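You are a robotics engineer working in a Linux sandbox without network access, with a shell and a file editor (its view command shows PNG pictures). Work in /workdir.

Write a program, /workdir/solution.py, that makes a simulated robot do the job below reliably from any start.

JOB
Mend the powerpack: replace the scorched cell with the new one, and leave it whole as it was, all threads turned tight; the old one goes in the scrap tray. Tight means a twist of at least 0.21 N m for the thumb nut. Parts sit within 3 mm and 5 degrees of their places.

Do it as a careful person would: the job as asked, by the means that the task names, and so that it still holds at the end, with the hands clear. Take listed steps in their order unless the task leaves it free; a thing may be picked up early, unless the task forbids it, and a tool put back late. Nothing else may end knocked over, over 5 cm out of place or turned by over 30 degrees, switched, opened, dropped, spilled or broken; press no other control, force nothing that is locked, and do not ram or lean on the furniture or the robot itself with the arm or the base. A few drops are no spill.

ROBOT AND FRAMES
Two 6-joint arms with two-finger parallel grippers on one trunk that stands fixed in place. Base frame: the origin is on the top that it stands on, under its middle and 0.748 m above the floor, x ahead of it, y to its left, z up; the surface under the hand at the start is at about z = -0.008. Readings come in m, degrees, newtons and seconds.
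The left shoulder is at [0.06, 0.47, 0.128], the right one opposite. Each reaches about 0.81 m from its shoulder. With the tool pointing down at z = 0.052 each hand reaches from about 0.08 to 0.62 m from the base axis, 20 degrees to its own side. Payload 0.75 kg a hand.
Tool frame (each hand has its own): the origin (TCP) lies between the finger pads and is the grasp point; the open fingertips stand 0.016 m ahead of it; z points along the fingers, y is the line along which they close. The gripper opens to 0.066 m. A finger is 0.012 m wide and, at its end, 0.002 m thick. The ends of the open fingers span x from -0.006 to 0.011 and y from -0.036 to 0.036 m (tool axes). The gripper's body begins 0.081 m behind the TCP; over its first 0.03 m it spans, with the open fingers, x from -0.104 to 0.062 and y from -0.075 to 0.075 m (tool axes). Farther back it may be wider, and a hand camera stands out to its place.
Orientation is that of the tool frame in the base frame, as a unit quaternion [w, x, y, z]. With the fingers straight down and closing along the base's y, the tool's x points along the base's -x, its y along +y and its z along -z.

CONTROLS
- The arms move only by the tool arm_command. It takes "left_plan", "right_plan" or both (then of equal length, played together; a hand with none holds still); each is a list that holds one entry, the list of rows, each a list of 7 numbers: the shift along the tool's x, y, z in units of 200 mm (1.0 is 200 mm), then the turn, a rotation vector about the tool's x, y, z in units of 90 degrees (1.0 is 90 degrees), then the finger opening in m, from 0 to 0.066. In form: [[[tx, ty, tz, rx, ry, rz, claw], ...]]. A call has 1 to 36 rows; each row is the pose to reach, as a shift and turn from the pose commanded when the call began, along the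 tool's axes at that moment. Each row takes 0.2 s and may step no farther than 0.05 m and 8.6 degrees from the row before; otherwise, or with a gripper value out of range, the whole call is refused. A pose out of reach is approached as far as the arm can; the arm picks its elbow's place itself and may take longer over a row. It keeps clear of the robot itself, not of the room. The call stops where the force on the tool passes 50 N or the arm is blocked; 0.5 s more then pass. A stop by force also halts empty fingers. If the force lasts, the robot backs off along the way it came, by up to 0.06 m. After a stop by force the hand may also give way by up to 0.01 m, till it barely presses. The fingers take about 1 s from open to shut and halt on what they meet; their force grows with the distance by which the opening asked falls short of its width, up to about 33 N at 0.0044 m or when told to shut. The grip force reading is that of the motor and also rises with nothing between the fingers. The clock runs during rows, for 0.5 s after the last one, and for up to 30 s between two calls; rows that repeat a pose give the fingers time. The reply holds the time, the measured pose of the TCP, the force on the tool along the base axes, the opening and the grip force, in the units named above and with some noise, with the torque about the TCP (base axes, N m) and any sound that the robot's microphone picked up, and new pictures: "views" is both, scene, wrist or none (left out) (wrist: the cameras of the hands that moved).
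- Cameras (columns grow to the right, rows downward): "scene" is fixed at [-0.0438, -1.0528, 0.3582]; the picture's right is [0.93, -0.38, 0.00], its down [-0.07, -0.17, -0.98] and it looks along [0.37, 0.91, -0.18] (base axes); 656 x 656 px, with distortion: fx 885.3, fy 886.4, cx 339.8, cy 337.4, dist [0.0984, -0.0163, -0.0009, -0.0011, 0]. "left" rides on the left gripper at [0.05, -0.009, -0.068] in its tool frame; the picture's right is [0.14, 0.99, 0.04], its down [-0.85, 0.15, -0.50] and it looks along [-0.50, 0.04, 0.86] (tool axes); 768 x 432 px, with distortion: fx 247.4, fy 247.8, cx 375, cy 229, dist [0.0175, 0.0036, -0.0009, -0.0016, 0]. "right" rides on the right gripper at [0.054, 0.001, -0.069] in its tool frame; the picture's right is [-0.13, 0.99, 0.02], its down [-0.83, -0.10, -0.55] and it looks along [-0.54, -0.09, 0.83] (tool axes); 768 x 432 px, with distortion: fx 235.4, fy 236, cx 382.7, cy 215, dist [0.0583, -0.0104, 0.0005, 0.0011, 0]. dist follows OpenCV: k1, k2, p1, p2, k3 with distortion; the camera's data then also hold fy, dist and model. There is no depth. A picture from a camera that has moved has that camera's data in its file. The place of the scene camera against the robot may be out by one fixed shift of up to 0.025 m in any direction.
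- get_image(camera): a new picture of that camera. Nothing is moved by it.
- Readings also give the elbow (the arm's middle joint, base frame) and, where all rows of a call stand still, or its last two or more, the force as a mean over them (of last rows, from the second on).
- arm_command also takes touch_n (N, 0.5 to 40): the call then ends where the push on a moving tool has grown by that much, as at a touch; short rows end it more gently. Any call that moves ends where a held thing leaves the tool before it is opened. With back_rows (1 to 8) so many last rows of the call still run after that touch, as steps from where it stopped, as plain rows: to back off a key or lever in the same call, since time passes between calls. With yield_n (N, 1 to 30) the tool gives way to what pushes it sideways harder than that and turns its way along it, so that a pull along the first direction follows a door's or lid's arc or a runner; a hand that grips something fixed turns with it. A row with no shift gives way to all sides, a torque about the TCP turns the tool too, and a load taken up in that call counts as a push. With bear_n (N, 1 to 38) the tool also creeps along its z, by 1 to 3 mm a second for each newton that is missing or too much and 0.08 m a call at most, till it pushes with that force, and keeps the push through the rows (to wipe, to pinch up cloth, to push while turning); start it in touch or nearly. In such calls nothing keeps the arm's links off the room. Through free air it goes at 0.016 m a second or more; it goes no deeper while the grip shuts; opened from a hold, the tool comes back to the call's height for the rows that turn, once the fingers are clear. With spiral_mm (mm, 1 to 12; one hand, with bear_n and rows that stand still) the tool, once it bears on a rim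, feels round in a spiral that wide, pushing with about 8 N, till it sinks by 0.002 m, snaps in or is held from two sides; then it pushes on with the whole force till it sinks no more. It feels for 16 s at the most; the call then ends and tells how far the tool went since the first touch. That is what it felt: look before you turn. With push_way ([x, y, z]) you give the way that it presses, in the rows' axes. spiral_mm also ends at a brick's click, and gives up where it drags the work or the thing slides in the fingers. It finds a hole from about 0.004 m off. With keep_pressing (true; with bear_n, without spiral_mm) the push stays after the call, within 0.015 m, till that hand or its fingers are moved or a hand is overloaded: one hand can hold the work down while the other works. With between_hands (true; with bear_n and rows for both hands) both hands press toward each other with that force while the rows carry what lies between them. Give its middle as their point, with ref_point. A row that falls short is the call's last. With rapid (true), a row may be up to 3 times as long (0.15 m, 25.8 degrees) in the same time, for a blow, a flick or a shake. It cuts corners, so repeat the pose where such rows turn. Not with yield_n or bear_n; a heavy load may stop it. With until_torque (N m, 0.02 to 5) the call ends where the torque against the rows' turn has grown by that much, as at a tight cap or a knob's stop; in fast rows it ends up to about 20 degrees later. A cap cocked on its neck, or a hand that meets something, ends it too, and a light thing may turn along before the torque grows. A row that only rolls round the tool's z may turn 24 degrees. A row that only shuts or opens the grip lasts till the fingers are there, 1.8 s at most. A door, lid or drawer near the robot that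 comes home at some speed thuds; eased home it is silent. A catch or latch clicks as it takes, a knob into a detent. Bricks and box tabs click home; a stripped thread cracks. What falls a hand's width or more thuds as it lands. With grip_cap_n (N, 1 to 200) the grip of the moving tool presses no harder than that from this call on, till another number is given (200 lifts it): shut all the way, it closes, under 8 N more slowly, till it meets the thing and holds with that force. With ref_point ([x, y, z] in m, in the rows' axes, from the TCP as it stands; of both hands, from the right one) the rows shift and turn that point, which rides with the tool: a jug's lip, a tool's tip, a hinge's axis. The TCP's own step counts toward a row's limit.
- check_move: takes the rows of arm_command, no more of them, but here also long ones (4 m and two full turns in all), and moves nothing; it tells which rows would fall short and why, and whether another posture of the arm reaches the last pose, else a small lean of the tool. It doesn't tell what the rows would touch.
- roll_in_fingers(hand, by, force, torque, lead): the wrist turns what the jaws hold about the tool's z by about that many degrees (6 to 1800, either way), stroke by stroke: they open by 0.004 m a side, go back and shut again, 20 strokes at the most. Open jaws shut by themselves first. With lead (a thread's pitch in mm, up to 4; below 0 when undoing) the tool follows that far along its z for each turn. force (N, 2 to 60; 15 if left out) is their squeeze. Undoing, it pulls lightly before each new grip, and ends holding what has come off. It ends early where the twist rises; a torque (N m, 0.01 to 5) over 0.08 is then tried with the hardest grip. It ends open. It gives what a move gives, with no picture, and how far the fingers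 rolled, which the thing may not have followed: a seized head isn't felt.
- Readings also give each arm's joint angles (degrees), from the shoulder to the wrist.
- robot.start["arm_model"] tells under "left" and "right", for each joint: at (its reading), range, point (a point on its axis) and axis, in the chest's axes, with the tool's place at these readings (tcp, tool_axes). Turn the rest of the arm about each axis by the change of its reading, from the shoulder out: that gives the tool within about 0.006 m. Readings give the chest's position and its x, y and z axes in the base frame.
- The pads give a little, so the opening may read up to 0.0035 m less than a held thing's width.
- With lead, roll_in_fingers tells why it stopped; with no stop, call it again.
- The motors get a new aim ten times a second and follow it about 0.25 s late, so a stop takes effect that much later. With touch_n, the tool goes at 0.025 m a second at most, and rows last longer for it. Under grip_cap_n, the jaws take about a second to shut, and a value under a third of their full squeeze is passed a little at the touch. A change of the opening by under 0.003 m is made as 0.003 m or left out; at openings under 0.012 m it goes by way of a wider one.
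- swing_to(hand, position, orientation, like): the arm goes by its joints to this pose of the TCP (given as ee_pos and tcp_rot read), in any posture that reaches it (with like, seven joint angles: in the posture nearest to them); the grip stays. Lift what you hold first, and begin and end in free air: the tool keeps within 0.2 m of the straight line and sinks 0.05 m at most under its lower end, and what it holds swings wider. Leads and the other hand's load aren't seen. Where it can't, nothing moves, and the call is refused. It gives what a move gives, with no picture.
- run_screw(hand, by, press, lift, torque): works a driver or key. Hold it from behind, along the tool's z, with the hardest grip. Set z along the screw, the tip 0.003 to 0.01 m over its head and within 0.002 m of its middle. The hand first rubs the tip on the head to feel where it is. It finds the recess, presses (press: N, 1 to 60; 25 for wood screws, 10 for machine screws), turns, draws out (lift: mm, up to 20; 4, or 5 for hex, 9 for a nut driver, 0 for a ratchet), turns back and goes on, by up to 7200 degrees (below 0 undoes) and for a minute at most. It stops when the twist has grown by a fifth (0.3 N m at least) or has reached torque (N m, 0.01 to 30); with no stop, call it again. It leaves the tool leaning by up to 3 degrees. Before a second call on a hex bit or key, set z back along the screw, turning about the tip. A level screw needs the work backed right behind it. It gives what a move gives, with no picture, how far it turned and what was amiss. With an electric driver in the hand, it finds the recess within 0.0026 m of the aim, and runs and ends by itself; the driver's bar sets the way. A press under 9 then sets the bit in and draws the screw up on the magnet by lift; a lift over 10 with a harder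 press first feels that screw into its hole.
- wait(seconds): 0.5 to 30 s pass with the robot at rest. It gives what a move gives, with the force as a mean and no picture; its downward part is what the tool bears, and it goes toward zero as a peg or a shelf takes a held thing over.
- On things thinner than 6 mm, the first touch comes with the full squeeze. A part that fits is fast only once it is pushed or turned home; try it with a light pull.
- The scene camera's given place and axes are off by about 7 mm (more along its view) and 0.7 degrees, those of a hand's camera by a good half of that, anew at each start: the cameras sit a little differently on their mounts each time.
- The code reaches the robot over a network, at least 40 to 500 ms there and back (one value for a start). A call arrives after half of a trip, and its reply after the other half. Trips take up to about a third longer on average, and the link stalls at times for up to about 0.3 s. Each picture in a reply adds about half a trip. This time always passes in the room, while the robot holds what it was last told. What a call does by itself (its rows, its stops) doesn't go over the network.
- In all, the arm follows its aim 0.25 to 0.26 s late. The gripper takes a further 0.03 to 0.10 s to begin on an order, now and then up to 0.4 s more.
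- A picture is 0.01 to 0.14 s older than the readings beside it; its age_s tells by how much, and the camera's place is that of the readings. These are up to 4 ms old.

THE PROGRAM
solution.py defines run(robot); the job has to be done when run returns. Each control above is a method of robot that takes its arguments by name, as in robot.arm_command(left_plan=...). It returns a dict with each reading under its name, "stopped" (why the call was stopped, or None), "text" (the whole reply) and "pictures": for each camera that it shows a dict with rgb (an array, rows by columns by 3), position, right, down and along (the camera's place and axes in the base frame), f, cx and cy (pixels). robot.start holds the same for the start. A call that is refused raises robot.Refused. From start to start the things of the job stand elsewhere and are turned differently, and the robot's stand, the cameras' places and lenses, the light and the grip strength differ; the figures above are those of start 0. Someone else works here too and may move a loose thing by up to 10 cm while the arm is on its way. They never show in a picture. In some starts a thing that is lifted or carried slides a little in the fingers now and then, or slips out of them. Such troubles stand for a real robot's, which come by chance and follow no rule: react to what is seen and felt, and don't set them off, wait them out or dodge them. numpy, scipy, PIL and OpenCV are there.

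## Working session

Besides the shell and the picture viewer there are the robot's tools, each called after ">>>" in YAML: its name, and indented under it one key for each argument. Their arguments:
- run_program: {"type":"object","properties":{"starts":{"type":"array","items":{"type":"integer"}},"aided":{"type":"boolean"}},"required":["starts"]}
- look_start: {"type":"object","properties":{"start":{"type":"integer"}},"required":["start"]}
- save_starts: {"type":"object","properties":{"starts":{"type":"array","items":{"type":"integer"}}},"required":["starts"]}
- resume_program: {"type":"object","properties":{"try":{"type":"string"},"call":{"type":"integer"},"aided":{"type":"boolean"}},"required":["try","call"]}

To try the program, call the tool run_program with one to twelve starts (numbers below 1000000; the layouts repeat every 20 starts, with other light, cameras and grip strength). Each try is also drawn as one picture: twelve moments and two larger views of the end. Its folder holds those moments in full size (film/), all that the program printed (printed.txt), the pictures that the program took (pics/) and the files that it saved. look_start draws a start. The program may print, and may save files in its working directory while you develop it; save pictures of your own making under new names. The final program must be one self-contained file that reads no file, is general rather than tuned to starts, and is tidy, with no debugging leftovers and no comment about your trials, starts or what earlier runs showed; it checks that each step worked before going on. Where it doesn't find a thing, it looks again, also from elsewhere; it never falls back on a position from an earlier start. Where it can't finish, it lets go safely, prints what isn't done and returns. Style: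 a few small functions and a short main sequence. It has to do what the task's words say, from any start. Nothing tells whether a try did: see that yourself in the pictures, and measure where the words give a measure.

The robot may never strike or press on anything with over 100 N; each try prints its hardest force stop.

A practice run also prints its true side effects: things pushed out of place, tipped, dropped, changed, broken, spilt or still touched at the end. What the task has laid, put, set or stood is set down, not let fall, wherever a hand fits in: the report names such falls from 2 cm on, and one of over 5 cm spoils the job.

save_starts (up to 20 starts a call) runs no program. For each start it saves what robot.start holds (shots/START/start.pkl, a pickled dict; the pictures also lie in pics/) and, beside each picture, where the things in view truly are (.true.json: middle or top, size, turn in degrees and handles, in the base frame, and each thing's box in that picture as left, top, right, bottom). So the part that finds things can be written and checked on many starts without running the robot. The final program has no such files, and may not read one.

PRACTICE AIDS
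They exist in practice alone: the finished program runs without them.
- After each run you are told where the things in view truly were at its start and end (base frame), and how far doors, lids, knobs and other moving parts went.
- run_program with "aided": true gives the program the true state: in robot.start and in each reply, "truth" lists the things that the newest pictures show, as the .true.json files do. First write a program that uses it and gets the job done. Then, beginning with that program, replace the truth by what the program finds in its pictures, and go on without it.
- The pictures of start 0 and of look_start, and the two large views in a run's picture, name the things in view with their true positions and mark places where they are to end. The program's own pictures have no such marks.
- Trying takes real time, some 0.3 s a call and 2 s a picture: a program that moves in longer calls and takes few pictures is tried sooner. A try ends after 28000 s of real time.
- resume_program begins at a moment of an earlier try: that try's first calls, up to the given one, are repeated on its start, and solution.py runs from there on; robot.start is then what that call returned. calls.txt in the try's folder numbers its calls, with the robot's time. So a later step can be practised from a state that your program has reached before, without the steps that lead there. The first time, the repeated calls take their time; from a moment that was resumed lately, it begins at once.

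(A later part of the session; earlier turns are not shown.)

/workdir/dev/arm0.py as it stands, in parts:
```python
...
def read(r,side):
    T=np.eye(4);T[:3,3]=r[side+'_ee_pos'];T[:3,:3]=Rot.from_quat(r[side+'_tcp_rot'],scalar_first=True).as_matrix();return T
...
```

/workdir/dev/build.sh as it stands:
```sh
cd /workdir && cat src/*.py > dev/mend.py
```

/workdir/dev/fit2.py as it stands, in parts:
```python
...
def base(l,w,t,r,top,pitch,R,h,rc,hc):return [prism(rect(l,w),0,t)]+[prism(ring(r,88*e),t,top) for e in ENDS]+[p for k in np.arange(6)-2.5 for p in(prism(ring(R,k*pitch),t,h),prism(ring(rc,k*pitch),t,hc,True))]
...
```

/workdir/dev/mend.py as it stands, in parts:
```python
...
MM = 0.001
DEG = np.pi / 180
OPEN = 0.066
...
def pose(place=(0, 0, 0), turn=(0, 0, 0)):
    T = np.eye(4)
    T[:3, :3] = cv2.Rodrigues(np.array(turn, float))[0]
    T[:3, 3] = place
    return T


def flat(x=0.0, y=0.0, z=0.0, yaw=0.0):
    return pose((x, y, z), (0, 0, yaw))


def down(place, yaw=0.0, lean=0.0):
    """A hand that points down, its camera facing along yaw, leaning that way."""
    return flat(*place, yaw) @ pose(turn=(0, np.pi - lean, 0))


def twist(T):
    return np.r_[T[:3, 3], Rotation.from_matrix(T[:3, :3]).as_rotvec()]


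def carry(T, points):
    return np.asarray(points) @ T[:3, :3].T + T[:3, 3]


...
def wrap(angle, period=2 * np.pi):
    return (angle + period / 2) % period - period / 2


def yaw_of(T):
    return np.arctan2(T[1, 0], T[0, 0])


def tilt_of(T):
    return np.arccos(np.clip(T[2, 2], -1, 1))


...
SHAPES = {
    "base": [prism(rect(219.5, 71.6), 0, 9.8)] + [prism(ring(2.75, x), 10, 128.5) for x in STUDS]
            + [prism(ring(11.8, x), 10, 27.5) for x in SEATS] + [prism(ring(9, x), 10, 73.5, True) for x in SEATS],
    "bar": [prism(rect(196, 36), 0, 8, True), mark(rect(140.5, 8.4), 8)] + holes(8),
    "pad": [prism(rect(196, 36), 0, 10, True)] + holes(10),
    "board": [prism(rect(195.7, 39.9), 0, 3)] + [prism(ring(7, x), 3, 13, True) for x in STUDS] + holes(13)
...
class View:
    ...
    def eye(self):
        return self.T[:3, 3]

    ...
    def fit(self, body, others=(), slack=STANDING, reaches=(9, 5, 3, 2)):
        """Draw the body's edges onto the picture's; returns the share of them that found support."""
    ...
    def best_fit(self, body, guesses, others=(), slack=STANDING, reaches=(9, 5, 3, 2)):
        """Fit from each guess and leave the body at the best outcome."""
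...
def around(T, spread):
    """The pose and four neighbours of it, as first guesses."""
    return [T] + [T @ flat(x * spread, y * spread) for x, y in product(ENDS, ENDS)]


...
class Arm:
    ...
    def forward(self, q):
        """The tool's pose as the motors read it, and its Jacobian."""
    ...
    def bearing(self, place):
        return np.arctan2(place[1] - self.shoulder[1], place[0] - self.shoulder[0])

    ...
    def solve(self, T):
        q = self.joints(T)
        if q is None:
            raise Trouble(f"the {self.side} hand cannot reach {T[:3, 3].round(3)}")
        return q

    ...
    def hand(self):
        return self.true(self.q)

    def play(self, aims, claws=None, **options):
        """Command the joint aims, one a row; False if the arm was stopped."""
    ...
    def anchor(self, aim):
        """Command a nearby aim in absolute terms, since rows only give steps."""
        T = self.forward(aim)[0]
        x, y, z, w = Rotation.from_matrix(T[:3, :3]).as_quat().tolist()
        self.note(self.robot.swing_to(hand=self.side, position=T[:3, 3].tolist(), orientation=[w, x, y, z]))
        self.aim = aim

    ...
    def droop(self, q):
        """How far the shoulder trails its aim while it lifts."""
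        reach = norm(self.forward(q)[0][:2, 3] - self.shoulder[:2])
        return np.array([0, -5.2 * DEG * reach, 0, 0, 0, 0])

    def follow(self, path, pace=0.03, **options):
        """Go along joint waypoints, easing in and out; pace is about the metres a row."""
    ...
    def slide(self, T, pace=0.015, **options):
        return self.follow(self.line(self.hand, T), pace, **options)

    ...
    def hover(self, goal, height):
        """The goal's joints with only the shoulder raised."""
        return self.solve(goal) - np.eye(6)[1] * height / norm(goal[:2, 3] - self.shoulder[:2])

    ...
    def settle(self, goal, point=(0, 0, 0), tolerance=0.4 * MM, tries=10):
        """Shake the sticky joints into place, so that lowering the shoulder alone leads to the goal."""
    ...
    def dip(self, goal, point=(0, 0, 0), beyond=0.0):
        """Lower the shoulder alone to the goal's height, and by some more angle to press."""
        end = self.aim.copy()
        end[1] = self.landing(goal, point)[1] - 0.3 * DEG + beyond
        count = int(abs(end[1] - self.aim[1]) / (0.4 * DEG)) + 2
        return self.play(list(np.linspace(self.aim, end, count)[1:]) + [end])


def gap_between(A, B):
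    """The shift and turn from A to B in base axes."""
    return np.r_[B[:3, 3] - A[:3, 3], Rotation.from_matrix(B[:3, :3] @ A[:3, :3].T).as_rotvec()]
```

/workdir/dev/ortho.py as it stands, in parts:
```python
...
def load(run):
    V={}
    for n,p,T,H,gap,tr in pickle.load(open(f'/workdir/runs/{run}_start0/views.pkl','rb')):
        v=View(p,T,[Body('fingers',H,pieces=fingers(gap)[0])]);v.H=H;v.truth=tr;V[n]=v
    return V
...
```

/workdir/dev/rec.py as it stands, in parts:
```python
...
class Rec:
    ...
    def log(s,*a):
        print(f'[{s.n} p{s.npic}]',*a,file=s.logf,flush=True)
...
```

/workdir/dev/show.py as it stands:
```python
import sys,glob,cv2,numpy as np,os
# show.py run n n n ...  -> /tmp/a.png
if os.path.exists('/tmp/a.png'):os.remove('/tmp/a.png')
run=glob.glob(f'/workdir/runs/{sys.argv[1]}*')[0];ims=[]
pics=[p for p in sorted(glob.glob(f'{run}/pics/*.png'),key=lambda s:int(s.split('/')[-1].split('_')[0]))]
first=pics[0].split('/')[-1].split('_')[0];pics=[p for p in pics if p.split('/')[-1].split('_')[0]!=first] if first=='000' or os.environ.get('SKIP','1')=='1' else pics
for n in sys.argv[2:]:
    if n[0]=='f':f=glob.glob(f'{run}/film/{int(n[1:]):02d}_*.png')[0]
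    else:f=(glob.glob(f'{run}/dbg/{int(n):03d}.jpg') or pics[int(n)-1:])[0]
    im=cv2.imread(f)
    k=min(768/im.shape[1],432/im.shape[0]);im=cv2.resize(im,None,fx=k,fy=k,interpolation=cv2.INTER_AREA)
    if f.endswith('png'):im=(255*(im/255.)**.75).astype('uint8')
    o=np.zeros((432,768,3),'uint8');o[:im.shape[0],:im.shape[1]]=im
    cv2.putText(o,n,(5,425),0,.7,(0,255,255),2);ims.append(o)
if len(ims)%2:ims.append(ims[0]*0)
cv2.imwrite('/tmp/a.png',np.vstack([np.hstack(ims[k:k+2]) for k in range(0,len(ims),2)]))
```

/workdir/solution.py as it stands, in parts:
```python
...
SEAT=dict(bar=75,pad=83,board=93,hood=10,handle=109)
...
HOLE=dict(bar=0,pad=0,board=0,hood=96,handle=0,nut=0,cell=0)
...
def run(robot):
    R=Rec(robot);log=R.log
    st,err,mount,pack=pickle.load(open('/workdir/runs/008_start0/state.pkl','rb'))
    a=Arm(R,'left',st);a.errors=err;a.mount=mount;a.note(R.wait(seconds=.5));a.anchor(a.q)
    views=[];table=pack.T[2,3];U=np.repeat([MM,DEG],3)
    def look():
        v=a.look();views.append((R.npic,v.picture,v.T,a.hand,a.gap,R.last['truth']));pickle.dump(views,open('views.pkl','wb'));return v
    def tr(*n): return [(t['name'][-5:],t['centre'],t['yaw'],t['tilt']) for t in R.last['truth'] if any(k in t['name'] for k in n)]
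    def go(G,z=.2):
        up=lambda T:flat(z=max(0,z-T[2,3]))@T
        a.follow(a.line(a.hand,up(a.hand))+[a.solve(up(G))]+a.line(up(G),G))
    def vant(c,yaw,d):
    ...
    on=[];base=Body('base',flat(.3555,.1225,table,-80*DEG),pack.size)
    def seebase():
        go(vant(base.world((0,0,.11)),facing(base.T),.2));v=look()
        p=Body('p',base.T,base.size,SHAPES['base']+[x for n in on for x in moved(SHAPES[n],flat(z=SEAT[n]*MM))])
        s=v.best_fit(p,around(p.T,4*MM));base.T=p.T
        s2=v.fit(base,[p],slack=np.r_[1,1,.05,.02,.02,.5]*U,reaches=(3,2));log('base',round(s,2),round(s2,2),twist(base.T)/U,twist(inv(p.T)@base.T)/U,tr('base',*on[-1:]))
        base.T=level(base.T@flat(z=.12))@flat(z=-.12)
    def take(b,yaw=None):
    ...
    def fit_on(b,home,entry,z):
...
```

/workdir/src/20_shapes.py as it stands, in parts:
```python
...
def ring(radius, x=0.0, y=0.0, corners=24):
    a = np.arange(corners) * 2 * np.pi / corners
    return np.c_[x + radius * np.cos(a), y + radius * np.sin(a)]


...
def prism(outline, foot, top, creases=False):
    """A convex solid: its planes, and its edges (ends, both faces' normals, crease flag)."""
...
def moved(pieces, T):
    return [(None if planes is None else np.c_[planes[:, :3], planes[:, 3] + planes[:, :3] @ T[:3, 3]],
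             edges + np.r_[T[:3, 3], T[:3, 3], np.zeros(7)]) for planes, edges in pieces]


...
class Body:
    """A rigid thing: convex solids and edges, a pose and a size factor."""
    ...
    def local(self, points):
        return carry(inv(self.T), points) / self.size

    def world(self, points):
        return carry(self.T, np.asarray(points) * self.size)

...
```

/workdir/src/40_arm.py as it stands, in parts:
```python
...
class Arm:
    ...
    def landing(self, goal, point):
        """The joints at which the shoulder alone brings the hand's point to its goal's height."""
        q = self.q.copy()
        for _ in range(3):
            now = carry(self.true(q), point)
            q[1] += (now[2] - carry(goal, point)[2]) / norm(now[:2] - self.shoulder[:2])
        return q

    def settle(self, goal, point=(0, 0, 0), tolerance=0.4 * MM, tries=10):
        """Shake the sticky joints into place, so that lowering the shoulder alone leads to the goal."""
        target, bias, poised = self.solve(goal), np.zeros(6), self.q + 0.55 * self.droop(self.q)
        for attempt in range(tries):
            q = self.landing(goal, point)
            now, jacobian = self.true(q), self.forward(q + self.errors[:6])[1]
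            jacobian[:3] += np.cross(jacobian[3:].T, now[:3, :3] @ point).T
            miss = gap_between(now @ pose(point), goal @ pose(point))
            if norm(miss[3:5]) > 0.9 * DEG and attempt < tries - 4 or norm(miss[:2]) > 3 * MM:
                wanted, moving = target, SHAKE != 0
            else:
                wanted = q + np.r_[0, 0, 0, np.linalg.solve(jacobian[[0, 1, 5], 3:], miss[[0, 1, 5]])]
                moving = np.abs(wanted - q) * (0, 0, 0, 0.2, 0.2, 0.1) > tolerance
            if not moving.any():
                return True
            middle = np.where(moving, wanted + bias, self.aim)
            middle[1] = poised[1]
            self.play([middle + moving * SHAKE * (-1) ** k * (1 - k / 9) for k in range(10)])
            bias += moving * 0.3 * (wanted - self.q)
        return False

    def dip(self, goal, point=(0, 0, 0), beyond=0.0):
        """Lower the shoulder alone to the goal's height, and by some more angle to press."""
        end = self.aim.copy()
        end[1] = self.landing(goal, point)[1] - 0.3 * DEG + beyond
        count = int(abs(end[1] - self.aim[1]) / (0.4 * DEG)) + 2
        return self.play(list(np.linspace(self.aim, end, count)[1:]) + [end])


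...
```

```bash
cd /workdir && python3 dev/show.py 014 19 20 25 12; cat > dev/calls.py <<'E'
import pickle,sys,glob
f=open(glob.glob(f'/workdir/runs/{sys.argv[1]}*')[0]+'/calls.pkl','rb');a,b=map(int,sys.argv[2:4])
while 1:
    try:n,p,name,k,r=pickle.load(f)
    except EOFError:break
    if a<=n<=b:
        s='right' if 'right_plan' in k or k.get('hand')=='right' else 'left'
        if name!='get_image':print(n,r['time_s'],len(k.get(s+'_plan',[[]])[0]),*[str(r[s+x]).replace(', ',' ') for x in('_ee_pos','_joint angles','_wrist_force','_wrist_torque','_finger_gap','_finger_force')],r['stopped'] or '')
        else:print(n,'pic',p,[(t['name'][-5:],t['centre'],t['yaw'],t['tilt']) for t in r.get('truth',[]) if any(x in t['name'] for x in sys.argv[4:])])
E
python3 dev/calls.py 014 72 82 board;python3 dev/calls.py 014 102 106 hood
```

```text
72 pic 19 [('board', [0.102, 0.15, -0.002], -90.0, 0)]
73 748.5 11 [0.1125 0.1427 0.0425] [81.6 3.9 0.0 123.3 -1.7 49.1 -9.2] [1.1 -1.9 4.9] [0.28 0.05 0.05] 0.0539 0.2 
74 751.1 10 [0.1112 0.1424 0.0423] [81.7 3.9 0.0 123.3 -1.3 49.1 -9.6] [1.0 -4.4 0.6] [0.1 -0.03 -0.02] 0.0539 0.0 
75 753.7 10 [0.1113 0.1432 0.0418] [81.8 3.9 0.0 123.5 -1.5 49.1 -9.4] [0.6 -7.6 0.2] [0.17 0.01 -0.03] 0.0539 0.1 
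76 756.3 10 [0.1113 0.1428 0.0419] [81.8 3.9 0.0 123.4 -1.6 49.0 -9.3] [-0.3 -2.3 0.0] [0.04 -0.05 -0.06] 0.0539 0.0 
77 759.0 10 [0.1116 0.1431 0.0419] [81.8 3.9 0.0 123.4 -1.7 49.0 -9.3] [-0.5 -2.7 0.2] [0.06 -0.03 -0.02] 0.0539 0.1 
78 761.5 10 [0.1119 0.1426 0.0418] [81.8 3.9 0.0 123.4 -1.8 48.9 -9.3] [-0.1 -4.5 0.8] [0.13 -0.02 -0.03] 0.0539 0.1 
79 766.0 19 [0.1102 0.1529 0.0083] [81.8 9.8 0.0 123.5 -1.6 48.8 -9.2] [-0.5 1.4 5.8] [0.09 0.02 -0.04] 0.0539 0.0 
80 767.8 3 [0.1093 0.1528 0.0084] [81.9 9.8 0.0 123.5 -1.6 48.8 -9.1] [0.6 -1.2 -1.3] [-0.02 -0.06 -0.02] 0.0 25.5 
81 pic 20 [('board', [0.194, 0.15, -0.002], -92.0, 0)]
82 774.0 27 [0.3584 0.126 0.1608] [49.8 21.7 0.0 72.9 -1.6 88.2 -31.6] [-9.8 10.8 -4.9] [-0.15 -0.17 0.02] 0.0 26.0 
102 819.8 19 [0.3549 0.5759 0.0857] [-18.8 -0.6 0.0 119.2 -1.8 63.3 -19.9] [-0.9 -0.7 1.9] [0.08 -0.2 -0.06] 0.0658 0.0 
103 821.7 3 [0.3547 0.5759 0.0854] [-18.7 -0.6 0.0 119.2 -1.8 63.3 -19.9] [8.3 2.5 2.3] [-0.27 0.31 0.02] 0.0556 32.9 
104 pic 25 [(' hood', [0.353, 0.578, 0.041], 0.0, 0)]
105 824.5 36 [0.3511 0.5753 0.1896] [-18.7 -7.1 0.0 105.6 -1.8 84.2 -20.0] [-3.9 -1.0 -2.3] [0.02 -0.3 -0.02] 0.0 23.6 stopped in row 8 (left hand): the held thing left the tool; the commanded pose is now the measured one
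106 832.4 36 [0.3566 0.2604 0.1527] [36.5 4.0 0.0 99.6 -2.4 78.9 -21.4] [-8.5 7.0 -3.1] [0.01 0.11 0.06] 0.0 24.0 
```

View /tmp/a.png

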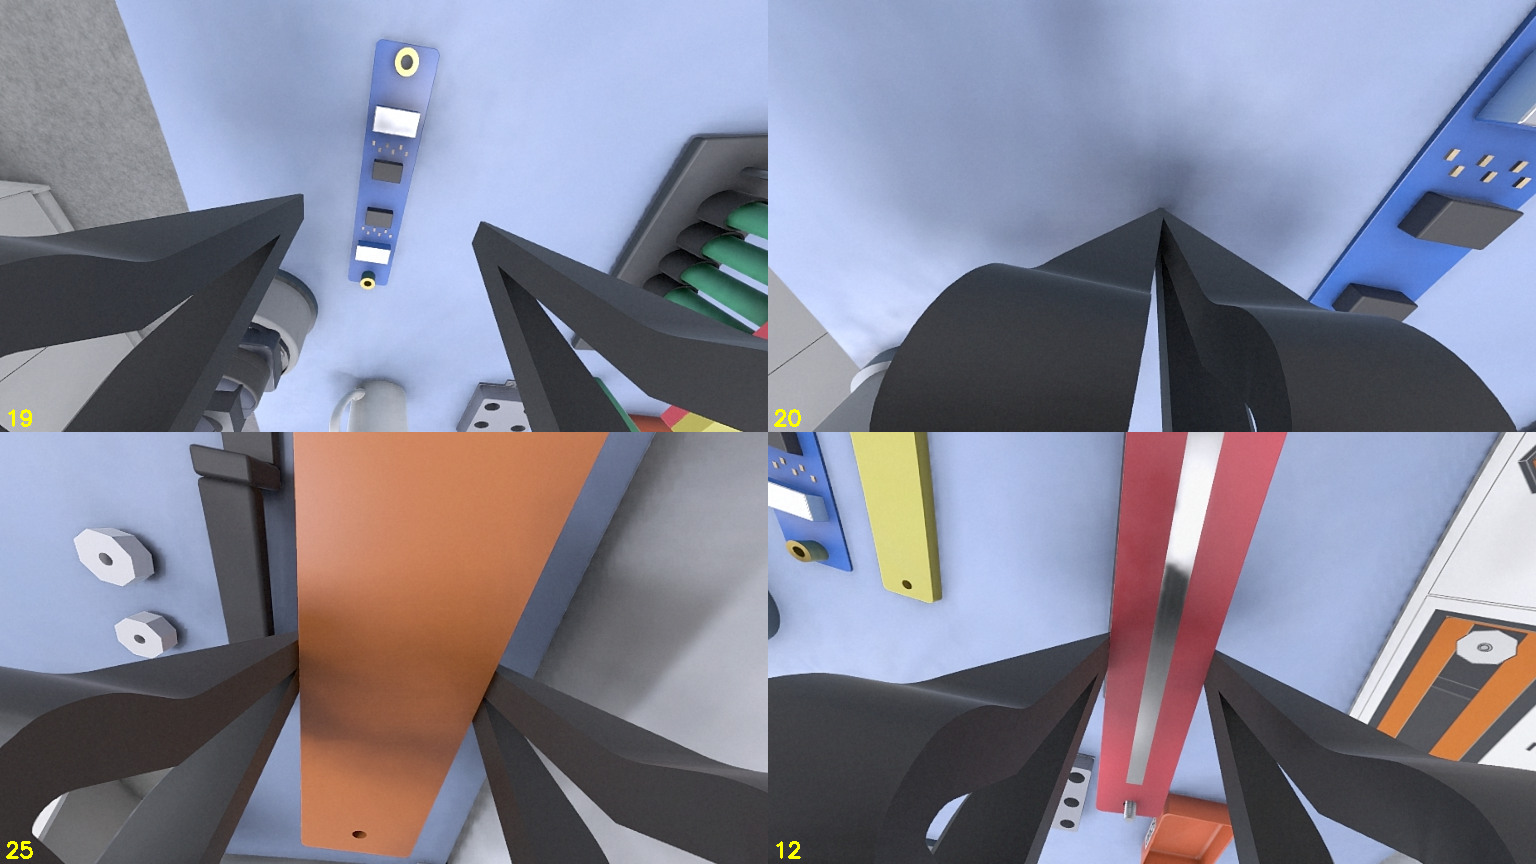

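```bash
cd /workdir && python3 - <<'E'
s=open('solution.py').read()
i=s.index("    seebase()\n    c=Body")
s=s[:i]+'''    on+=['bar','pad']
    for k,T in(('board',flat(.194,.15,table,-92*DEG)),('hood',flat(.356,.578,table,0)),('handle',flat(.354,.5,table,0))):
        a.claw=OPEN;seebase();b=Body(k,T,base.size)
        for i in range(3):
            a.claw=OPEN;take(b)
            if a.slide(flat(z=.12)@a.hand) and a.gap>.01:break
            a.claw=OPEN;a.slide(flat(z=.2-a.hand[2,3])@a.hand);look();t=tr(k)[0];log('again',t);b.T=flat(*t[1][:2],table,t[2]*DEG)
        fit_on(b,base.T@flat(z=SEAT[k]*MM),(129-SEAT[k]-HOLE[k])*MM,.03+HOLE[k]*MM);on.append(k)
    seebase()
    for e,T in((-1,flat(.357,.419,table,-167*DEG)),):
        b=Body('nut',T,base.size);take(b,wrap(yaw_of(T)+22.5*DEG,45*DEG))
        home=base.world((.088*e,0,.129));pt=b.held[:3,3]
        G=down(home,a.bearing(home)+158*DEG)@pose(-pt);go(flat(z=.03)@G);a.follow([a.hover(G,.01)]);log(a.settle(G,pt));look();log(tr('nut','base'))
        a.dip(G,pt,beyond=1.2*DEG);log(' dipped',gap_between(G@pose(pt),a.hand@pose(pt))/U);look();log(tr('nut'))
        start=a.aim.copy();r6=np.eye(6)[5]*a.inward;span=315*DEG
        for k in range(9):
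            start[1]=a.q[1]+.5*DEG
            ok=a.play([start]*3+[start+r6*x for x in np.linspace(0,span,15 if k<6 else 32)[1:]]+[start+r6*span],[a.claw]+[0]*35,**({} if k<6 else dict(until_torque=.15)))
            log(k,ok,gap_between(G,a.hand)[:3]/MM,a.gap,(a.aim-a.q)/DEG,a.reply['left_wrist_torque'],a.q[5]/DEG)
            if not ok:break
            mid=start.copy();mid[1]=a.q[1]+a.droop(a.q)[1]*.55
            a.play([mid+r6*span]*3+[mid+r6*x for x in np.linspace(span,0,15)[1:]],[0,0]+[.036]*15)
            v=look();b.T=flat(*home[:2],home[2]-.007-.000875*k,yaw_of(a.hand@b.held));log(v.fit(b,reaches=(5,3,2)),twist(inv(base.T)@b.T)/U,tr('nut','base'))
        look();log(tr('nut','base'))
'''
open('solution.py','w').write(s)
E
```

```text
(no output)
```

>>> resume_program:
  try: "014_start0"
  call: 321
  aided: true

```text
start 0: the program ran to its end; ended at 1008 s after 99 calls; force stops 0; side effects: pack base is still touched; picture: runs/015_start0/film.png
truly, at the start (base frame, m): powerpack base middle [0.36, 0.121, 0.056], turned -78.0 degrees; cell middle [0.404, -0.053, 0.024], turned 66.0 degrees; pack hood middle [0.36, 0.121, 0.051], turned -78.0 degrees; carrying handle middle [0.36, 0.121, 0.118], turned -78.0 degrees; thumb nut middle [0.341, 0.207, 0.117], turned -78.0 degrees; thumb nut middle [0.379, 0.035, 0.117], turned -78.0 degrees; pack scrap top [0.503, -0.176, -0.005], turned -84.0 degrees; mug middle [0.134, -0.137, 0.039], turned 141.0 degrees; scrap tray middle [0.503, -0.176, 0.006], turned -84.0 degrees; leaflet middle [0.62, 0.21, 0.118], turned -72.0 degrees
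truly, at the end (base frame, m): powerpack base middle [0.36, 0.127, 0.057], turned -76.0 degrees; cell middle [0.404, -0.053, 0.024], turned 66.0 degrees; pack hood middle [0.36, 0.127, 0.052], turned -75.0 degrees; carrying handle middle [0.358, 0.127, 0.118], turned -75.0 degrees; thumb nut middle [0.451, 0.329, 0.0], turned -3.0 degrees; thumb nut middle [0.403, 0.421, 0.0], turned 104.0 degrees; pack scrap top [0.503, -0.176, -0.005], turned -84.0 degrees; leaflet middle [0.62, 0.21, 0.118], turned -72.0 degrees; mug middle [0.134, -0.137, 0.039], turned 141.0 degrees; scrap tray middle [0.503, -0.176, 0.006], turned -84.0 degrees
```

```bash
cd /workdir; cat runs/015_start0/log.txt | sed -E 's/([0-9]\.[0-9]{4})[0-9]+/\1/g; s/ +/ /g' | cut -c1-250
```

```text
[4 p1] base 0.89 0.89 [355.9 122.32 -7.09 0.48 0.03 -80.33] [-0.06 0.11 0. -0. -0. -0. ] [(' base', [0.355, 0.123, 0.056], -80.0, 0), ('r pad', [0.355, 0.122, 0.08], -80.0, 0)]
[6 p2] board 0.86 [194.48 150.09 -7.29 0.15 0.13 -92.57]
[12 p3] grip 0.0389 [-1.02 -0.76 0.76 -0.36 0.04 -0.01] fit 0.72 [ 0.07 -1.14 -0.98 0.15 -0.6 -0.07]
[16 p4] held 0.69 [ 0.05 0.01 -0.03 -0.71 0.05 -0.02] [(' base', [0.355, 0.123, 0.056], -80.0, 0), ('board', [0.353, 0.122, 0.139], -80.0, 0)]
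[19 p4] settled True 3 [-0.2 -0.12 7.89 -0.92 -0.87 -0.01]
[20 p4] dipped [ 0.12 0.51 -8.83 0.7 0.65 -0.06]
[22 p5] home [ 1.03 0.17 -1.33 0.07 0.18 -0.01]
[26 p6] base 0.87 0.91 [356.28 121.96 -7.48 0.19 0.12 -80.29] [ 0.06 0.07 0. -0. 0. 0.04] [(' base', [0.355, 0.123, 0.056], -80.0, 0), ('board', [0.355, 0.122, 0.091], -80.0, 0)]
[28 p7] hood 0.89 [356.49 578.3 -7.31 0.03 0.32 -0.23]
[35 p8] grip 0.0556 [-0.73 -0.26 -0.17 -0.18 -0.17 0.06] fit 0.92 [ 0.38 -0.22 -0.16 0.13 0.05 -0. ]
[40 p9] held 0.9 [-0.26 0.44 -0.13 0.26 -0.17 0. ] [(' base', [0.355, 0.123, 0.056], -80.0, 0), (' hood', [0.355, 0.123, 0.082], -80.0, 1)]
[42 p9] settled True 2 [ 0.43 -0.12 6.52 -0.82 -0.81 0.03]
[43 p9] dipped [ 0.02 -0.15 -9.21 0.61 0.55 0.09]
[45 p10] home [ 0.46 -0.7 -0.09 0.31 0.21 0.03]
[49 p11] base 0.89 0.6 [356.35 121.59 -8.2 -0.02 -0.15 -80.26] [-0.07 -0.14 -0. 0. -0. 0.07] [(' base', [0.355, 0.123, 0.056], -80.0, 0), (' hood', [0.356, 0.122, 0.051], -80.0, 0)]
[51 p12] handle 0.79 [354.38 499.84 -7.36 0.23 -0.11 -0.07]
[55 p13] grip 0.0229 [-0.57 -0.36 -0.97 -0.03 0.1 -0.11] fit 0.59 [-0.04 -0.31 -0.78 0.6 -0.64 -0.01]
[59 p14] held 0.63 [ 0.53 0.09 -0.4 0.14 -0.07 0.01] [(' base', [0.355, 0.123, 0.056], -80.0, 0), ('andle', [0.355, 0.123, 0.148], -80.0, 0)]
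[62 p14] settled True 3 [-0.21 -0.04 7.31 -1.01 -0.74 0.02]
[63 p14] dipped [ 0.22 0.33 0.06 -0.23 -0.26 -0.02]
[65 p15] wiggled [ 0.8 1.28 -9.41 0.84 0.33 0.24]
[66 p15] home [ 0.51 1.41 -0.51 0.41 0.14 0.18]
[70 p16] base 0.85 0.59 [356.21 123.09 -8.23 0.09 -0.04 -80.4 ] [-0.62 -0.38 0. 0. -0. 0.05] [(' base', [0.355, 0.123, 0.056], -80.0, 0), ('andle', [0.356, 0.123, 0.118], -80.0, 0)]
[72 p17] nut 0.65 [ 357.44 419.77 -8.47 0.42 -0.08 -167.51]
[83 p18] grip 0.0258 [ 1.14 -0.24 1.03 -0.2 -0.65 -0.02] fit 0.6 [0.24 0.04 0.5 0.39 0.41 0.2 ]
[88 p18] True
[89 p19] [(' base', [0.355, 0.123, 0.056], -80.0, 0), ('b nut', [0.34, 0.21, 0.137], -42.0, 2), ('b nut', [0.403, 0.421, 0.0], 104.0, 0)]
[90 p19] dipped [ 0.28 -0.59 1.08 -0.35 -0.47 -0.18]
[91 p20] [('b nut', [0.34, 0.209, 0.13], -42.0, 1), ('b nut', [0.403, 0.421, 0.0], 104.0, 0)]
[92 p20] 0 True [-0.16 -1.44 1.16] 0.0258 [-0.1 0.48 -0.21 -0.15 0.16 -0.47] [-0.23, -0.13, 0.07] -157.2973
[94 p21] 0.1446 [-88.66 -0.28 121.86 -0.02 0.04 33.72] [(' base', [0.355, 0.123, 0.056], -80.0, 0), ('b nut', [0.339, 0.204, 0.125], -54.0, 42), ('b nut', [0.403, 0.421, 0.0], 104.0, 0)]
[95 p21] 1 True [ 1.65 -2.81 -0.14] 0.0297 [-0.09 0.26 -0.09 -0.09 0.62 -0.59] [0.07, 0.17, 0.07] -157.1798
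[96 p21] arm_command heard: thud
[97 p22] 0.2307 [-86.27 -0.25 122.34 -0.25 0.08 26.38] [(' base', [0.361, 0.127, 0.056], -76.0, 0), ('b nut', [0.451, 0.329, 0.0], -3.0, 0), ('b nut', [0.403, 0.421, 0.0], 104.0, 0)]
[98 p22] arm_command STOP stopped in row 18 (left hand): the held thing left the tool; the commanded pose is now the measured one
[98 p22] 2 False [ 2.52 -0.01 -3.39] 0.0 [0. 0. 0. 0. 0. 0.] [0.14, 0.19, 0.04] -157.5722
[99 p23] [(' base', [0.36, 0.127, 0.057], -76.0, 1), ('b nut', [0.451, 0.329, 0.0], -3.0, 0), ('b nut', [0.403, 0.421, 0.0], 104.0, 0)]
```

```bash
cd /workdir && cp solution.py dev/exp15.py && python3 - <<'E'
s=open('solution.py').read()
i=s.index("    on+=['bar'")
s=s[:i].replace("a.anchor(a.q)","a.claw=0;a.anchor(a.q)")+'''    G=a.hand;pt=np.array([-.001,0,.0195]);G=down(carry(G,pt),yaw_of(G)+np.pi)@pose(-pt);rng=np.random.default_rng(1)
    err=lambda:gap_between(G@pose(pt),a.hand@pose(pt))/U
    def wiggle(amp,rate,n=36):
        J=a.forward(a.q)[1][[0,1,5],3:]
        a.play([a.aim+np.r_[0,0,0,np.linalg.solve(J,min(t/(n-6),(n-1-t)/5)*np.array([amp*np.cos(t*rate),amp*np.sin(t*rate),0]))] for t in range(n)])
    for trial in range(8):
        if trial:
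            a.slide(flat(z=.012)@G);T=flat(*rng.normal(0,.0007,2))@G;a.settle(T,pt);a.dip(T,pt,beyond=1.2*DEG)
        log('dip',err())
        for i in range(4):
            if err()[2]<-2.5:break
            wiggle(.005,1.);log('  wig',err())
        if err()[2]<-2.5:
            a.dip(flat(z=-.01)@G,pt,beyond=1*DEG);look();log('   in',err(),tr('nut','base')[:2])
            G=flat(*err()[:2]*MM)@G
'''
open('solution.py','w').write(s)
E
python3 dev/show.py 015 19 20
```

```text
(no output)
```

>>> resume_program:
  try: "015_start0"
  call: 412
  aided: true

```text
start 0: the program ran to its end; ended at 1302 s after 71 calls; force stops 0; side effects: pack nut0 is still touched; picture: runs/016_start0/film.png
truly, at the start (base frame, m): powerpack base middle [0.36, 0.121, 0.056], turned -78.0 degrees; cell middle [0.404, -0.053, 0.024], turned 66.0 degrees; pack hood middle [0.36, 0.121, 0.051], turned -78.0 degrees; carrying handle middle [0.36, 0.121, 0.118], turned -78.0 degrees; thumb nut middle [0.341, 0.207, 0.117], turned -78.0 degrees; thumb nut middle [0.379, 0.035, 0.117], turned -78.0 degrees; pack scrap top [0.503, -0.176, -0.005], turned -84.0 degrees; mug middle [0.134, -0.137, 0.039], turned 141.0 degrees; scrap tray middle [0.503, -0.176, 0.006], turned -84.0 degrees; leaflet middle [0.62, 0.21, 0.118], turned -72.0 degrees
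truly, at the end (base frame, m): powerpack base middle [0.354, 0.126, 0.056], turned -79.0 degrees; cell middle [0.404, -0.053, 0.024], turned 66.0 degrees; pack hood middle [0.354, 0.125, 0.051], turned -79.0 degrees; carrying handle middle [0.354, 0.126, 0.118], turned -79.0 degrees; thumb nut middle [0.34, 0.208, 0.13], turned -42.0 degrees; pack scrap top [0.503, -0.176, -0.005], turned -84.0 degrees; leaflet middle [0.62, 0.21, 0.118], turned -72.0 degrees; mug middle [0.134, -0.137, 0.039], turned 141.0 degrees; scrap tray middle [0.503, -0.176, 0.006], turned -84.0 degrees
```

```bash
cd /workdir; cat > dev/log.sh <<'E'
cat /workdir/runs/$1*/log.txt | sed -E 's/([0-9]\.[0-9]{4})[0-9]+/\1/g; s/ +/ /g; s/\[ /[/g; s/, / /g' | cut -c1-${2:-250}
E
sh dev/log.sh 016
```

```text
[2 p0] dip [0. 0. 0. -0.59 -0.66 0. ]
[3 p0] wig [-0.54 1.06 -2.7 -0.09 -0.43 -0. ]
[5 p1] in [-0.51 1.22 -7.26 0.37 0.22 0.1 ] [(' base' [0.356 0.123 0.056] -80.0 0) ('b nut' [0.34 0.21 0.123] -42.0 0)]
[12 p1] dip [0.57 0.27 -0.15 -0.27 -0.19 0.01]
[13 p1] wig [1.53 -0.92 -0.26 -0.21 -0.33 -0.01]
[14 p1] wig [1.59 -1.13 -0.26 -0.24 -0.33 0.03]
[15 p1] wig [1.55 -2.13 -0.44 -0.43 -0.27 0.01]
[16 p1] wig [1.98 -2.25 -0.45 -0.36 -0.3 0.04]
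[20 p1] dip [-0.17 -1.72 -0.44 -0.23 -0.17 0.14]
[21 p1] wig [0.41 -3.07 -0.15 -0.37 -0.12 0.16]
[22 p1] wig [1.05 -3.46 -0.44 -0.44 -0.25 -0.02]
[23 p1] wig [0.92 -2.95 -0.45 -0.4 -0.14 0.01]
[24 p1] wig [1.12 -3.14 -0.48 -0.4 -0.15 0.01]
[30 p1] dip [0.08 0.6 -0.32 -0.02 0.01 -0.01]
[31 p1] wig [1.46 -1.06 -0.36 -0.31 -0.28 0.02]
[32 p1] wig [1.27 -2.03 -0.46 -0.34 -0.31 0.14]
[33 p1] wig [1.37 -2.53 -0.43 -0.38 -0.25 -0.03]
[34 p1] wig [1.14 -2.26 -0.52 -0.32 -0.13 -0.01]
[40 p1] dip [-0.17 0.29 -0.3 -0.19 -0.16 -0.13]
[41 p1] wig [0.92 -2.04 -0.43 -0.4 -0.37 0.13]
[42 p1] wig [2.11 -2.01 -0.43 -0.36 -0.67 -0.03]
[43 p1] wig [1.93 -2.21 -0.43 -0.43 -0.49 0.05]
[44 p1] wig [2.3 -2.58 -0.5 -0.53 -0.55 0.16]
[48 p1] dip [0.46 0.26 -0.53 -0.07 -0.24 -0.02]
[49 p1] wig [2.08 -1.75 -0.56 -0.3 -0.43 0.15]
[50 p1] wig [2.15 -2.07 -0.54 -0.38 -0.39 -0.24]
[51 p1] wig [2.23 -2.16 -0.54 -0.43 -0.37 0.15]
[52 p1] wig [2.66 -2.64 -0.57 -0.41 -0.58 -0.01]
[59 p1] dip [0.42 -0.25 -0.44 -0.38 -0.26 0.09]
[60 p1] wig [1.32 -3. -0.35 -0.6 -0.49 0.04]
[61 p1] wig [1.31 -3.31 -0.38 -0.61 -0.48 0.16]
[62 p1] wig [1.98 -2.98 -0.49 -0.69 -0.47 0.05]
[63 p1] wig [2.42 -3.15 -0.59 -0.66 -0.63 0.15]
[67 p1] dip [-1.04 -0.02 -0.51 -0.18 0.14 0.16]
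[68 p1] wig [0.39 -1.47 -0.67 -0.28 0.1 0.17]
[69 p1] wig [0.15 -2.78 -0.65 -0.33 -0.13 0.01]
[70 p1] wig [1.23 -3.18 -0.75 -0.41 -0.4 -0. ]
[71 p1] wig [-0.05 -2.37 -0.79 -0.17 -0.01 0.14]
```

```bash
cd /workdir && python3 - <<'E'
s=open('solution.py').read()
i=s.index("    for trial in")
s=s[:i]+'''    wiggle(.005,1.);a.dip(flat(z=-.005)@G,pt);log('in',err())
    def info():return err(),(a.aim-a.q)/DEG,a.forward(a.q)[1].T@np.r_[a.reply['left_wrist_force'],a.reply['left_wrist_torque']]
    J=a.forward(a.q)[1][[0,1,5],3:];mid=a.aim.copy();P=[]
    for d in((6,0),(-6,0),(0,6),(0,-6),(4,0),(-4,0),(0,4),(0,-4)):
        t=mid+np.r_[0,0,0,np.linalg.solve(J,np.r_[d,0]*MM)];a.play(list(np.linspace(a.aim,t,5))+[t]*2);log(d,*info());P.append(err()[:2])
    a.play([mid]*2);G=flat(*np.mean(P[4:],0)*MM)@G
    def up():
        t=a.aim.copy();t[1]=(a.q+a.droop(a.q))[1]-2.2*DEG;a.play(list(np.linspace(a.aim,t,8)))
    for trial in range(4):
        up();T=flat(*.001*np.array([np.cos(trial*1.57),np.sin(trial*1.57)]))@G;a.settle(T,pt);a.dip(T,pt,beyond=.3*DEG);log('dip',*info())
        if err()[2]>-2.5:
            t=R.t;a.play([a.aim]*3,bear_n=3,spiral_mm=4);log('spiral',err(),R.t-t);a.anchor(a.q)
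        look();log(tr('nut','base')[:2])
        if err()[2]<-2.5:G=flat(*err()[:2]*MM)@G
'''
open('solution.py','w').write(s)
E
```

```text
(no output)
```

>>> resume_program:
  try: "015_start0"
  call: 412
  aided: true

```text
start 0: the program ran to its end; ended at 1108 s after 44 calls; force stops 0; side effects: pack nut0 is still touched; picture: runs/017_start0/film.png
truly, at the start (base frame, m): powerpack base middle [0.36, 0.121, 0.056], turned -78.0 degrees; cell middle [0.404, -0.053, 0.024], turned 66.0 degrees; pack hood middle [0.36, 0.121, 0.051], turned -78.0 degrees; carrying handle middle [0.36, 0.121, 0.118], turned -78.0 degrees; thumb nut middle [0.341, 0.207, 0.117], turned -78.0 degrees; thumb nut middle [0.379, 0.035, 0.117], turned -78.0 degrees; pack scrap top [0.503, -0.176, -0.005], turned -84.0 degrees; mug middle [0.134, -0.137, 0.039], turned 141.0 degrees; scrap tray middle [0.503, -0.176, 0.006], turned -84.0 degrees; leaflet middle [0.62, 0.21, 0.118], turned -72.0 degrees
truly, at the end (base frame, m): powerpack base middle [0.368, 0.127, 0.058], turned -83.0 degrees; cell middle [0.404, -0.053, 0.024], turned 66.0 degrees; pack hood middle [0.368, 0.126, 0.052], turned -83.0 degrees; carrying handle middle [0.371, 0.127, 0.119], turned -83.0 degrees; thumb nut middle [0.361, 0.215, 0.124], turned -44.0 degrees; pack scrap top [0.503, -0.176, -0.005], turned -84.0 degrees; leaflet middle [0.62, 0.21, 0.118], turned -72.0 degrees; mug middle [0.134, -0.137, 0.039], turned 141.0 degrees; scrap tray middle [0.503, -0.176, 0.006], turned -84.0 degrees
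```

```bash
cd /workdir; sh dev/log.sh 017 330
```

```text
[4 p0] in [0.08 0.74 -0.22 -0.43 -0.63 0. ]
[5 p0] (6 0) [0.78 1.22 -0.12 -0.11 -0.99 -0.13] [-0.12 0.42 -0.01 -0.61 -1.3 0.21] [0.72 -4.49 -0.38 0.46 2.5 0.01]
[6 p0] (-6 0) [-2.36 1.32 -3.36 -0.48 0.77 0.16] [0.4 -0.04 -0.05 0.3 0.65 0.13] [-0.6 -1.27 -2.1 -0.45 -1.08 0.01]
[7 p0] (0 6) [-1.13 2.38 -3.68 0.56 -0.17 -0.04] [-0.15 -0.1 -0.03 -0.75 0.6 0.05] [0.56 -0.3 -0.23 0.41 -0.29 0.01]
[8 p0] (0 -6) [-0.55 1.45 -4.89 -0.21 0.11 0.42] [0.24 -0.13 -0.23 1.05 -1.21 -0.41] [-1.24 -2.34 0.28 -0.82 1.89 -0.04]
[9 p0] (4 0) [1.76 2.15 -5.35 0.17 -0.75 -0.05] [0.05 -0.11 -0.35 -0.15 -0.39 0.16] [-0.08 -0.92 0.97 0.02 1.2 -0.02]
[10 p0] (-4 0) [-2.59 1.62 -5.24 -0.23 0.67 0.21] [0.27 -0.13 -0.3 0.16 0.48 0.01] [-0.38 0. 1.04 -0.29 0.43 -0.01]
[11 p0] (0 4) [-1.63 2.12 -5.31 0.44 -0.1 -0.02] [-0.15 -0.12 -0.32 -0.46 0.56 -0.04] [0.4 -0.37 -0.91 0.24 -0.28 0.01]
[12 p0] (0 -4) [-0.06 1.89 -5.23 -0.08 -0.06 0.39] [0.22 -0.13 -0.3 0.83 -0.71 -0.36] [-1.35 0.17 2.29 -0.84 1.76 -0.02]
[19 p0] dip [1.01 -0.32 0.66 -0.49 -0.53 -0.09] [-0.03 0.08 -0.52 -0.01 0. 0.06] [0.31 -0.34 1.44 0.16 1.19 -0.04]
[20 p0] arm_command STOP the left tool went since the first touch: [0.0061 0.0023 -0.0069] | stopped in row 3 (left hand): it sank and bears again or is held from two sides; the commanded pose is now the measured one
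[20 p0] spiral [7.87 1.37 -6.93 -0.44 -0.17 -0.46] 15.3999
[22 p1] [(' base' [0.361 0.125 0.057] -81.0 1) ('b nut' [0.347 0.212 0.123] -42.0 1)]
[26 p1] dip [0.71 1.24 1.16 -0.53 -0.72 -0.14] [0.05 0.14 -0.59 0.08 0.06 0.17] [0.1 -0.09 1.31 0.06 1.01 -0.05]
[27 p1] arm_command STOP the left tool went since the first touch: [0.0004 0.0009 -0.0069] | stopped in row 3 (left hand): it sank and bears again or is held from two sides; the commanded pose is now the measured one
[27 p1] spiral [2.25 0.87 -7.24 -0.49 -0.42 -0.81] 9.2999
[29 p2] [(' base' [0.362 0.126 0.057] -82.0 0) ('b nut' [0.35 0.213 0.123] -43.0 1)]
[34 p2] dip [-1.02 -0.75 2.25 -0.55 -0.53 0.01] [-0.06 0.28 -0.48 -0.07 0.04 -0.05] [-0.1 -0.82 -0.07 -0.05 0.62 0.02]
[35 p2] arm_command STOP the left tool went since the first touch: [0.0018 0.0014 -0.0066] | stopped in row 3 (left hand): it sank and bears again or is held from two sides; the commanded pose is now the measured one
[35 p2] spiral [1.54 0.3 -7.1 -0.21 -0.2 -0.13] 6.2000
[37 p3] [(' base' [0.363 0.126 0.057] -82.0 1) ('b nut' [0.351 0.213 0.123] -42.0 1)]
[41 p3] dip [-0.2 -1.26 0.24 -0.33 -0.53 0.13] [-0.11 -0.01 -0.54 0.11 -0.01 -0.27] [-0.17 -0.01 2.19 -0.04 1.68 0.01]
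[42 p3] arm_command STOP the left tool went since the first touch: [0.0085 0.0044 -0.0057] | stopped in row 3 (left hand): it sank and bears again or is held from two sides; the commanded pose is now the measured one
[42 p3] spiral [9.84 1.51 -5.71 -0.64 0.02 -0.88] 14.0999
[44 p4] [(' base' [0.368 0.127 0.058] -83.0 3) ('b nut' [0.361 0.215 0.124] -44.0 3)]
```

```bash
cd /workdir && python3 - <<'E'
s=open('src/40_arm.py').read()
s=s.replace("middle = np.where(moving, wanted + bias, self.aim)","middle = np.where(moving, wanted + bias, self.q)")
s=s.replace("""        end = self.aim.copy()
        end[1] = self.landing(goal, point)[1] - 0.3 * DEG + beyond
        count = int(abs(end[1] - self.aim[1]) / (0.4 * DEG)) + 2
        return self.play(list(np.linspace(self.aim, end, count)[1:]) + [end])
""","""        start, end = self.q + 0.3 * self.droop(self.q), self.landing(goal, point)
        end[1] += beyond - 0.3 * DEG
        count = int(abs(end[1] - start[1]) / (0.4 * DEG)) + 2
        return self.play([*np.linspace(start, end, count), end])
""")
open('src/40_arm.py','w').write(s)
s=open('solution.py').read()
i=s.index("    G=a.hand;pt=")
s=s[:i]+'''    base.T=flat(.3562,.1231,table,-80.4*DEG);on+=['hood','handle'];e=-1
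    b=Body('nut',flat(*carry(a.hand,[-.001,0,.0195]),-42*DEG),base.size);b.held=inv(a.hand)@b.T
    def up(h):
        t=a.q+a.droop(a.q);t[1]-=h/.39;a.play(list(np.linspace(a.q,t,10)))
    for trial,roll in enumerate((158,158,100,30,-40,-110,60,158)):
        up(.04);home=base.world((.088*e,0,.1295));pt=b.held[:3,3]
        G=down(home,a.bearing(home)+roll*DEG)@pose(-pt);a.follow([a.hover(G,.04)]);v=look()
        b.T=a.hand@b.held;s0=v.fit(b,slack=np.r_[1,1,1,2,2,4]*U,reaches=(5,3,2));b.held=inv(a.hand)@b.T;pt=b.held[:3,3]
        p=Body('p',base.T,base.size,SHAPES['base']+[x for n in on for x in moved(SHAPES[n],flat(z=SEAT[n]*MM))]);s1=v.best_fit(p,around(p.T,3*MM),[b]);base.T=p.T
        t=Body('s',p.T@flat(.088*e,0,.1295),base.size,[prism(ring(2.85),-12,-1)]);s2=v.fit(t,[b],slack=np.r_[2,2,.05,.05,.05,.05]*U,reaches=(5,3,2))
        log('see',np.array([s0,s1,s2]),pt/MM,tilt_of(b.held@pose(turn=(np.pi,0,0)))/DEG,t.T[:3,3]/MM,p.local(t.T[:3,3])/MM)
        G=down(t.T[:3,3],a.bearing(home)+roll*DEG)@pose(-pt);err=lambda:gap_between(G@pose(pt),a.hand@pose(pt))/U
        a.dip(flat(z=.008)@G,pt);n=R.n;a.settle(G,pt);a.dip(G,pt,beyond=.8*DEG);log(' dip',R.n-n,err(),(a.aim-a.q)/DEG)
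        for i in range(3):
            if err()[2]<-2.5:break
            J=a.forward(a.q)[1][[0,1,5],3:];mid=a.q+np.r_[0,.6*DEG,0,np.linalg.solve(J,np.r_[-err()[:2]*MM,0])]
            a.play([mid+np.r_[0,0,0,.7*np.sin(t*.37),.9*np.sin(t*1.05),0]*DEG*min(1,.5+t/20) for t in range(35)]+[mid]);log('  wig',err(),(a.aim-a.q)/DEG)
        if err()[2]<-2.5:a.dip(flat(z=-.007)@G,pt,beyond=.5*DEG);log('   in',err())
'''
open('solution.py','w').write(s)
E
sh dev/build.sh
```

```text
(no output)
```

>>> resume_program:
  try: "015_start0"
  call: 412
  aided: true

```text
start 0: the program ran to its end; ended at 1302 s after 95 calls; force stops 0; side effects: pack nut0 is still touched; picture: runs/018_start0/film.png
truly, at the start (base frame, m): powerpack base middle [0.36, 0.121, 0.056], turned -78.0 degrees; cell middle [0.404, -0.053, 0.024], turned 66.0 degrees; pack hood middle [0.36, 0.121, 0.051], turned -78.0 degrees; carrying handle middle [0.36, 0.121, 0.118], turned -78.0 degrees; thumb nut middle [0.341, 0.207, 0.117], turned -78.0 degrees; thumb nut middle [0.379, 0.035, 0.117], turned -78.0 degrees; pack scrap top [0.503, -0.176, -0.005], turned -84.0 degrees; mug middle [0.134, -0.137, 0.039], turned 141.0 degrees; scrap tray middle [0.503, -0.176, 0.006], turned -84.0 degrees; leaflet middle [0.62, 0.21, 0.118], turned -72.0 degrees
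truly, at the end (base frame, m): powerpack base middle [0.356, 0.125, 0.056], turned -78.0 degrees; cell middle [0.404, -0.053, 0.024], turned 66.0 degrees; pack hood middle [0.357, 0.124, 0.051], turned -78.0 degrees; carrying handle middle [0.356, 0.124, 0.118], turned -78.0 degrees; thumb nut middle [0.338, 0.211, 0.123], turned -42.0 degrees; pack scrap top [0.503, -0.176, -0.005], turned -84.0 degrees; leaflet middle [0.62, 0.21, 0.118], turned -72.0 degrees; mug middle [0.134, -0.137, 0.039], turned 141.0 degrees; scrap tray middle [0.503, -0.176, 0.006], turned -84.0 degrees
```

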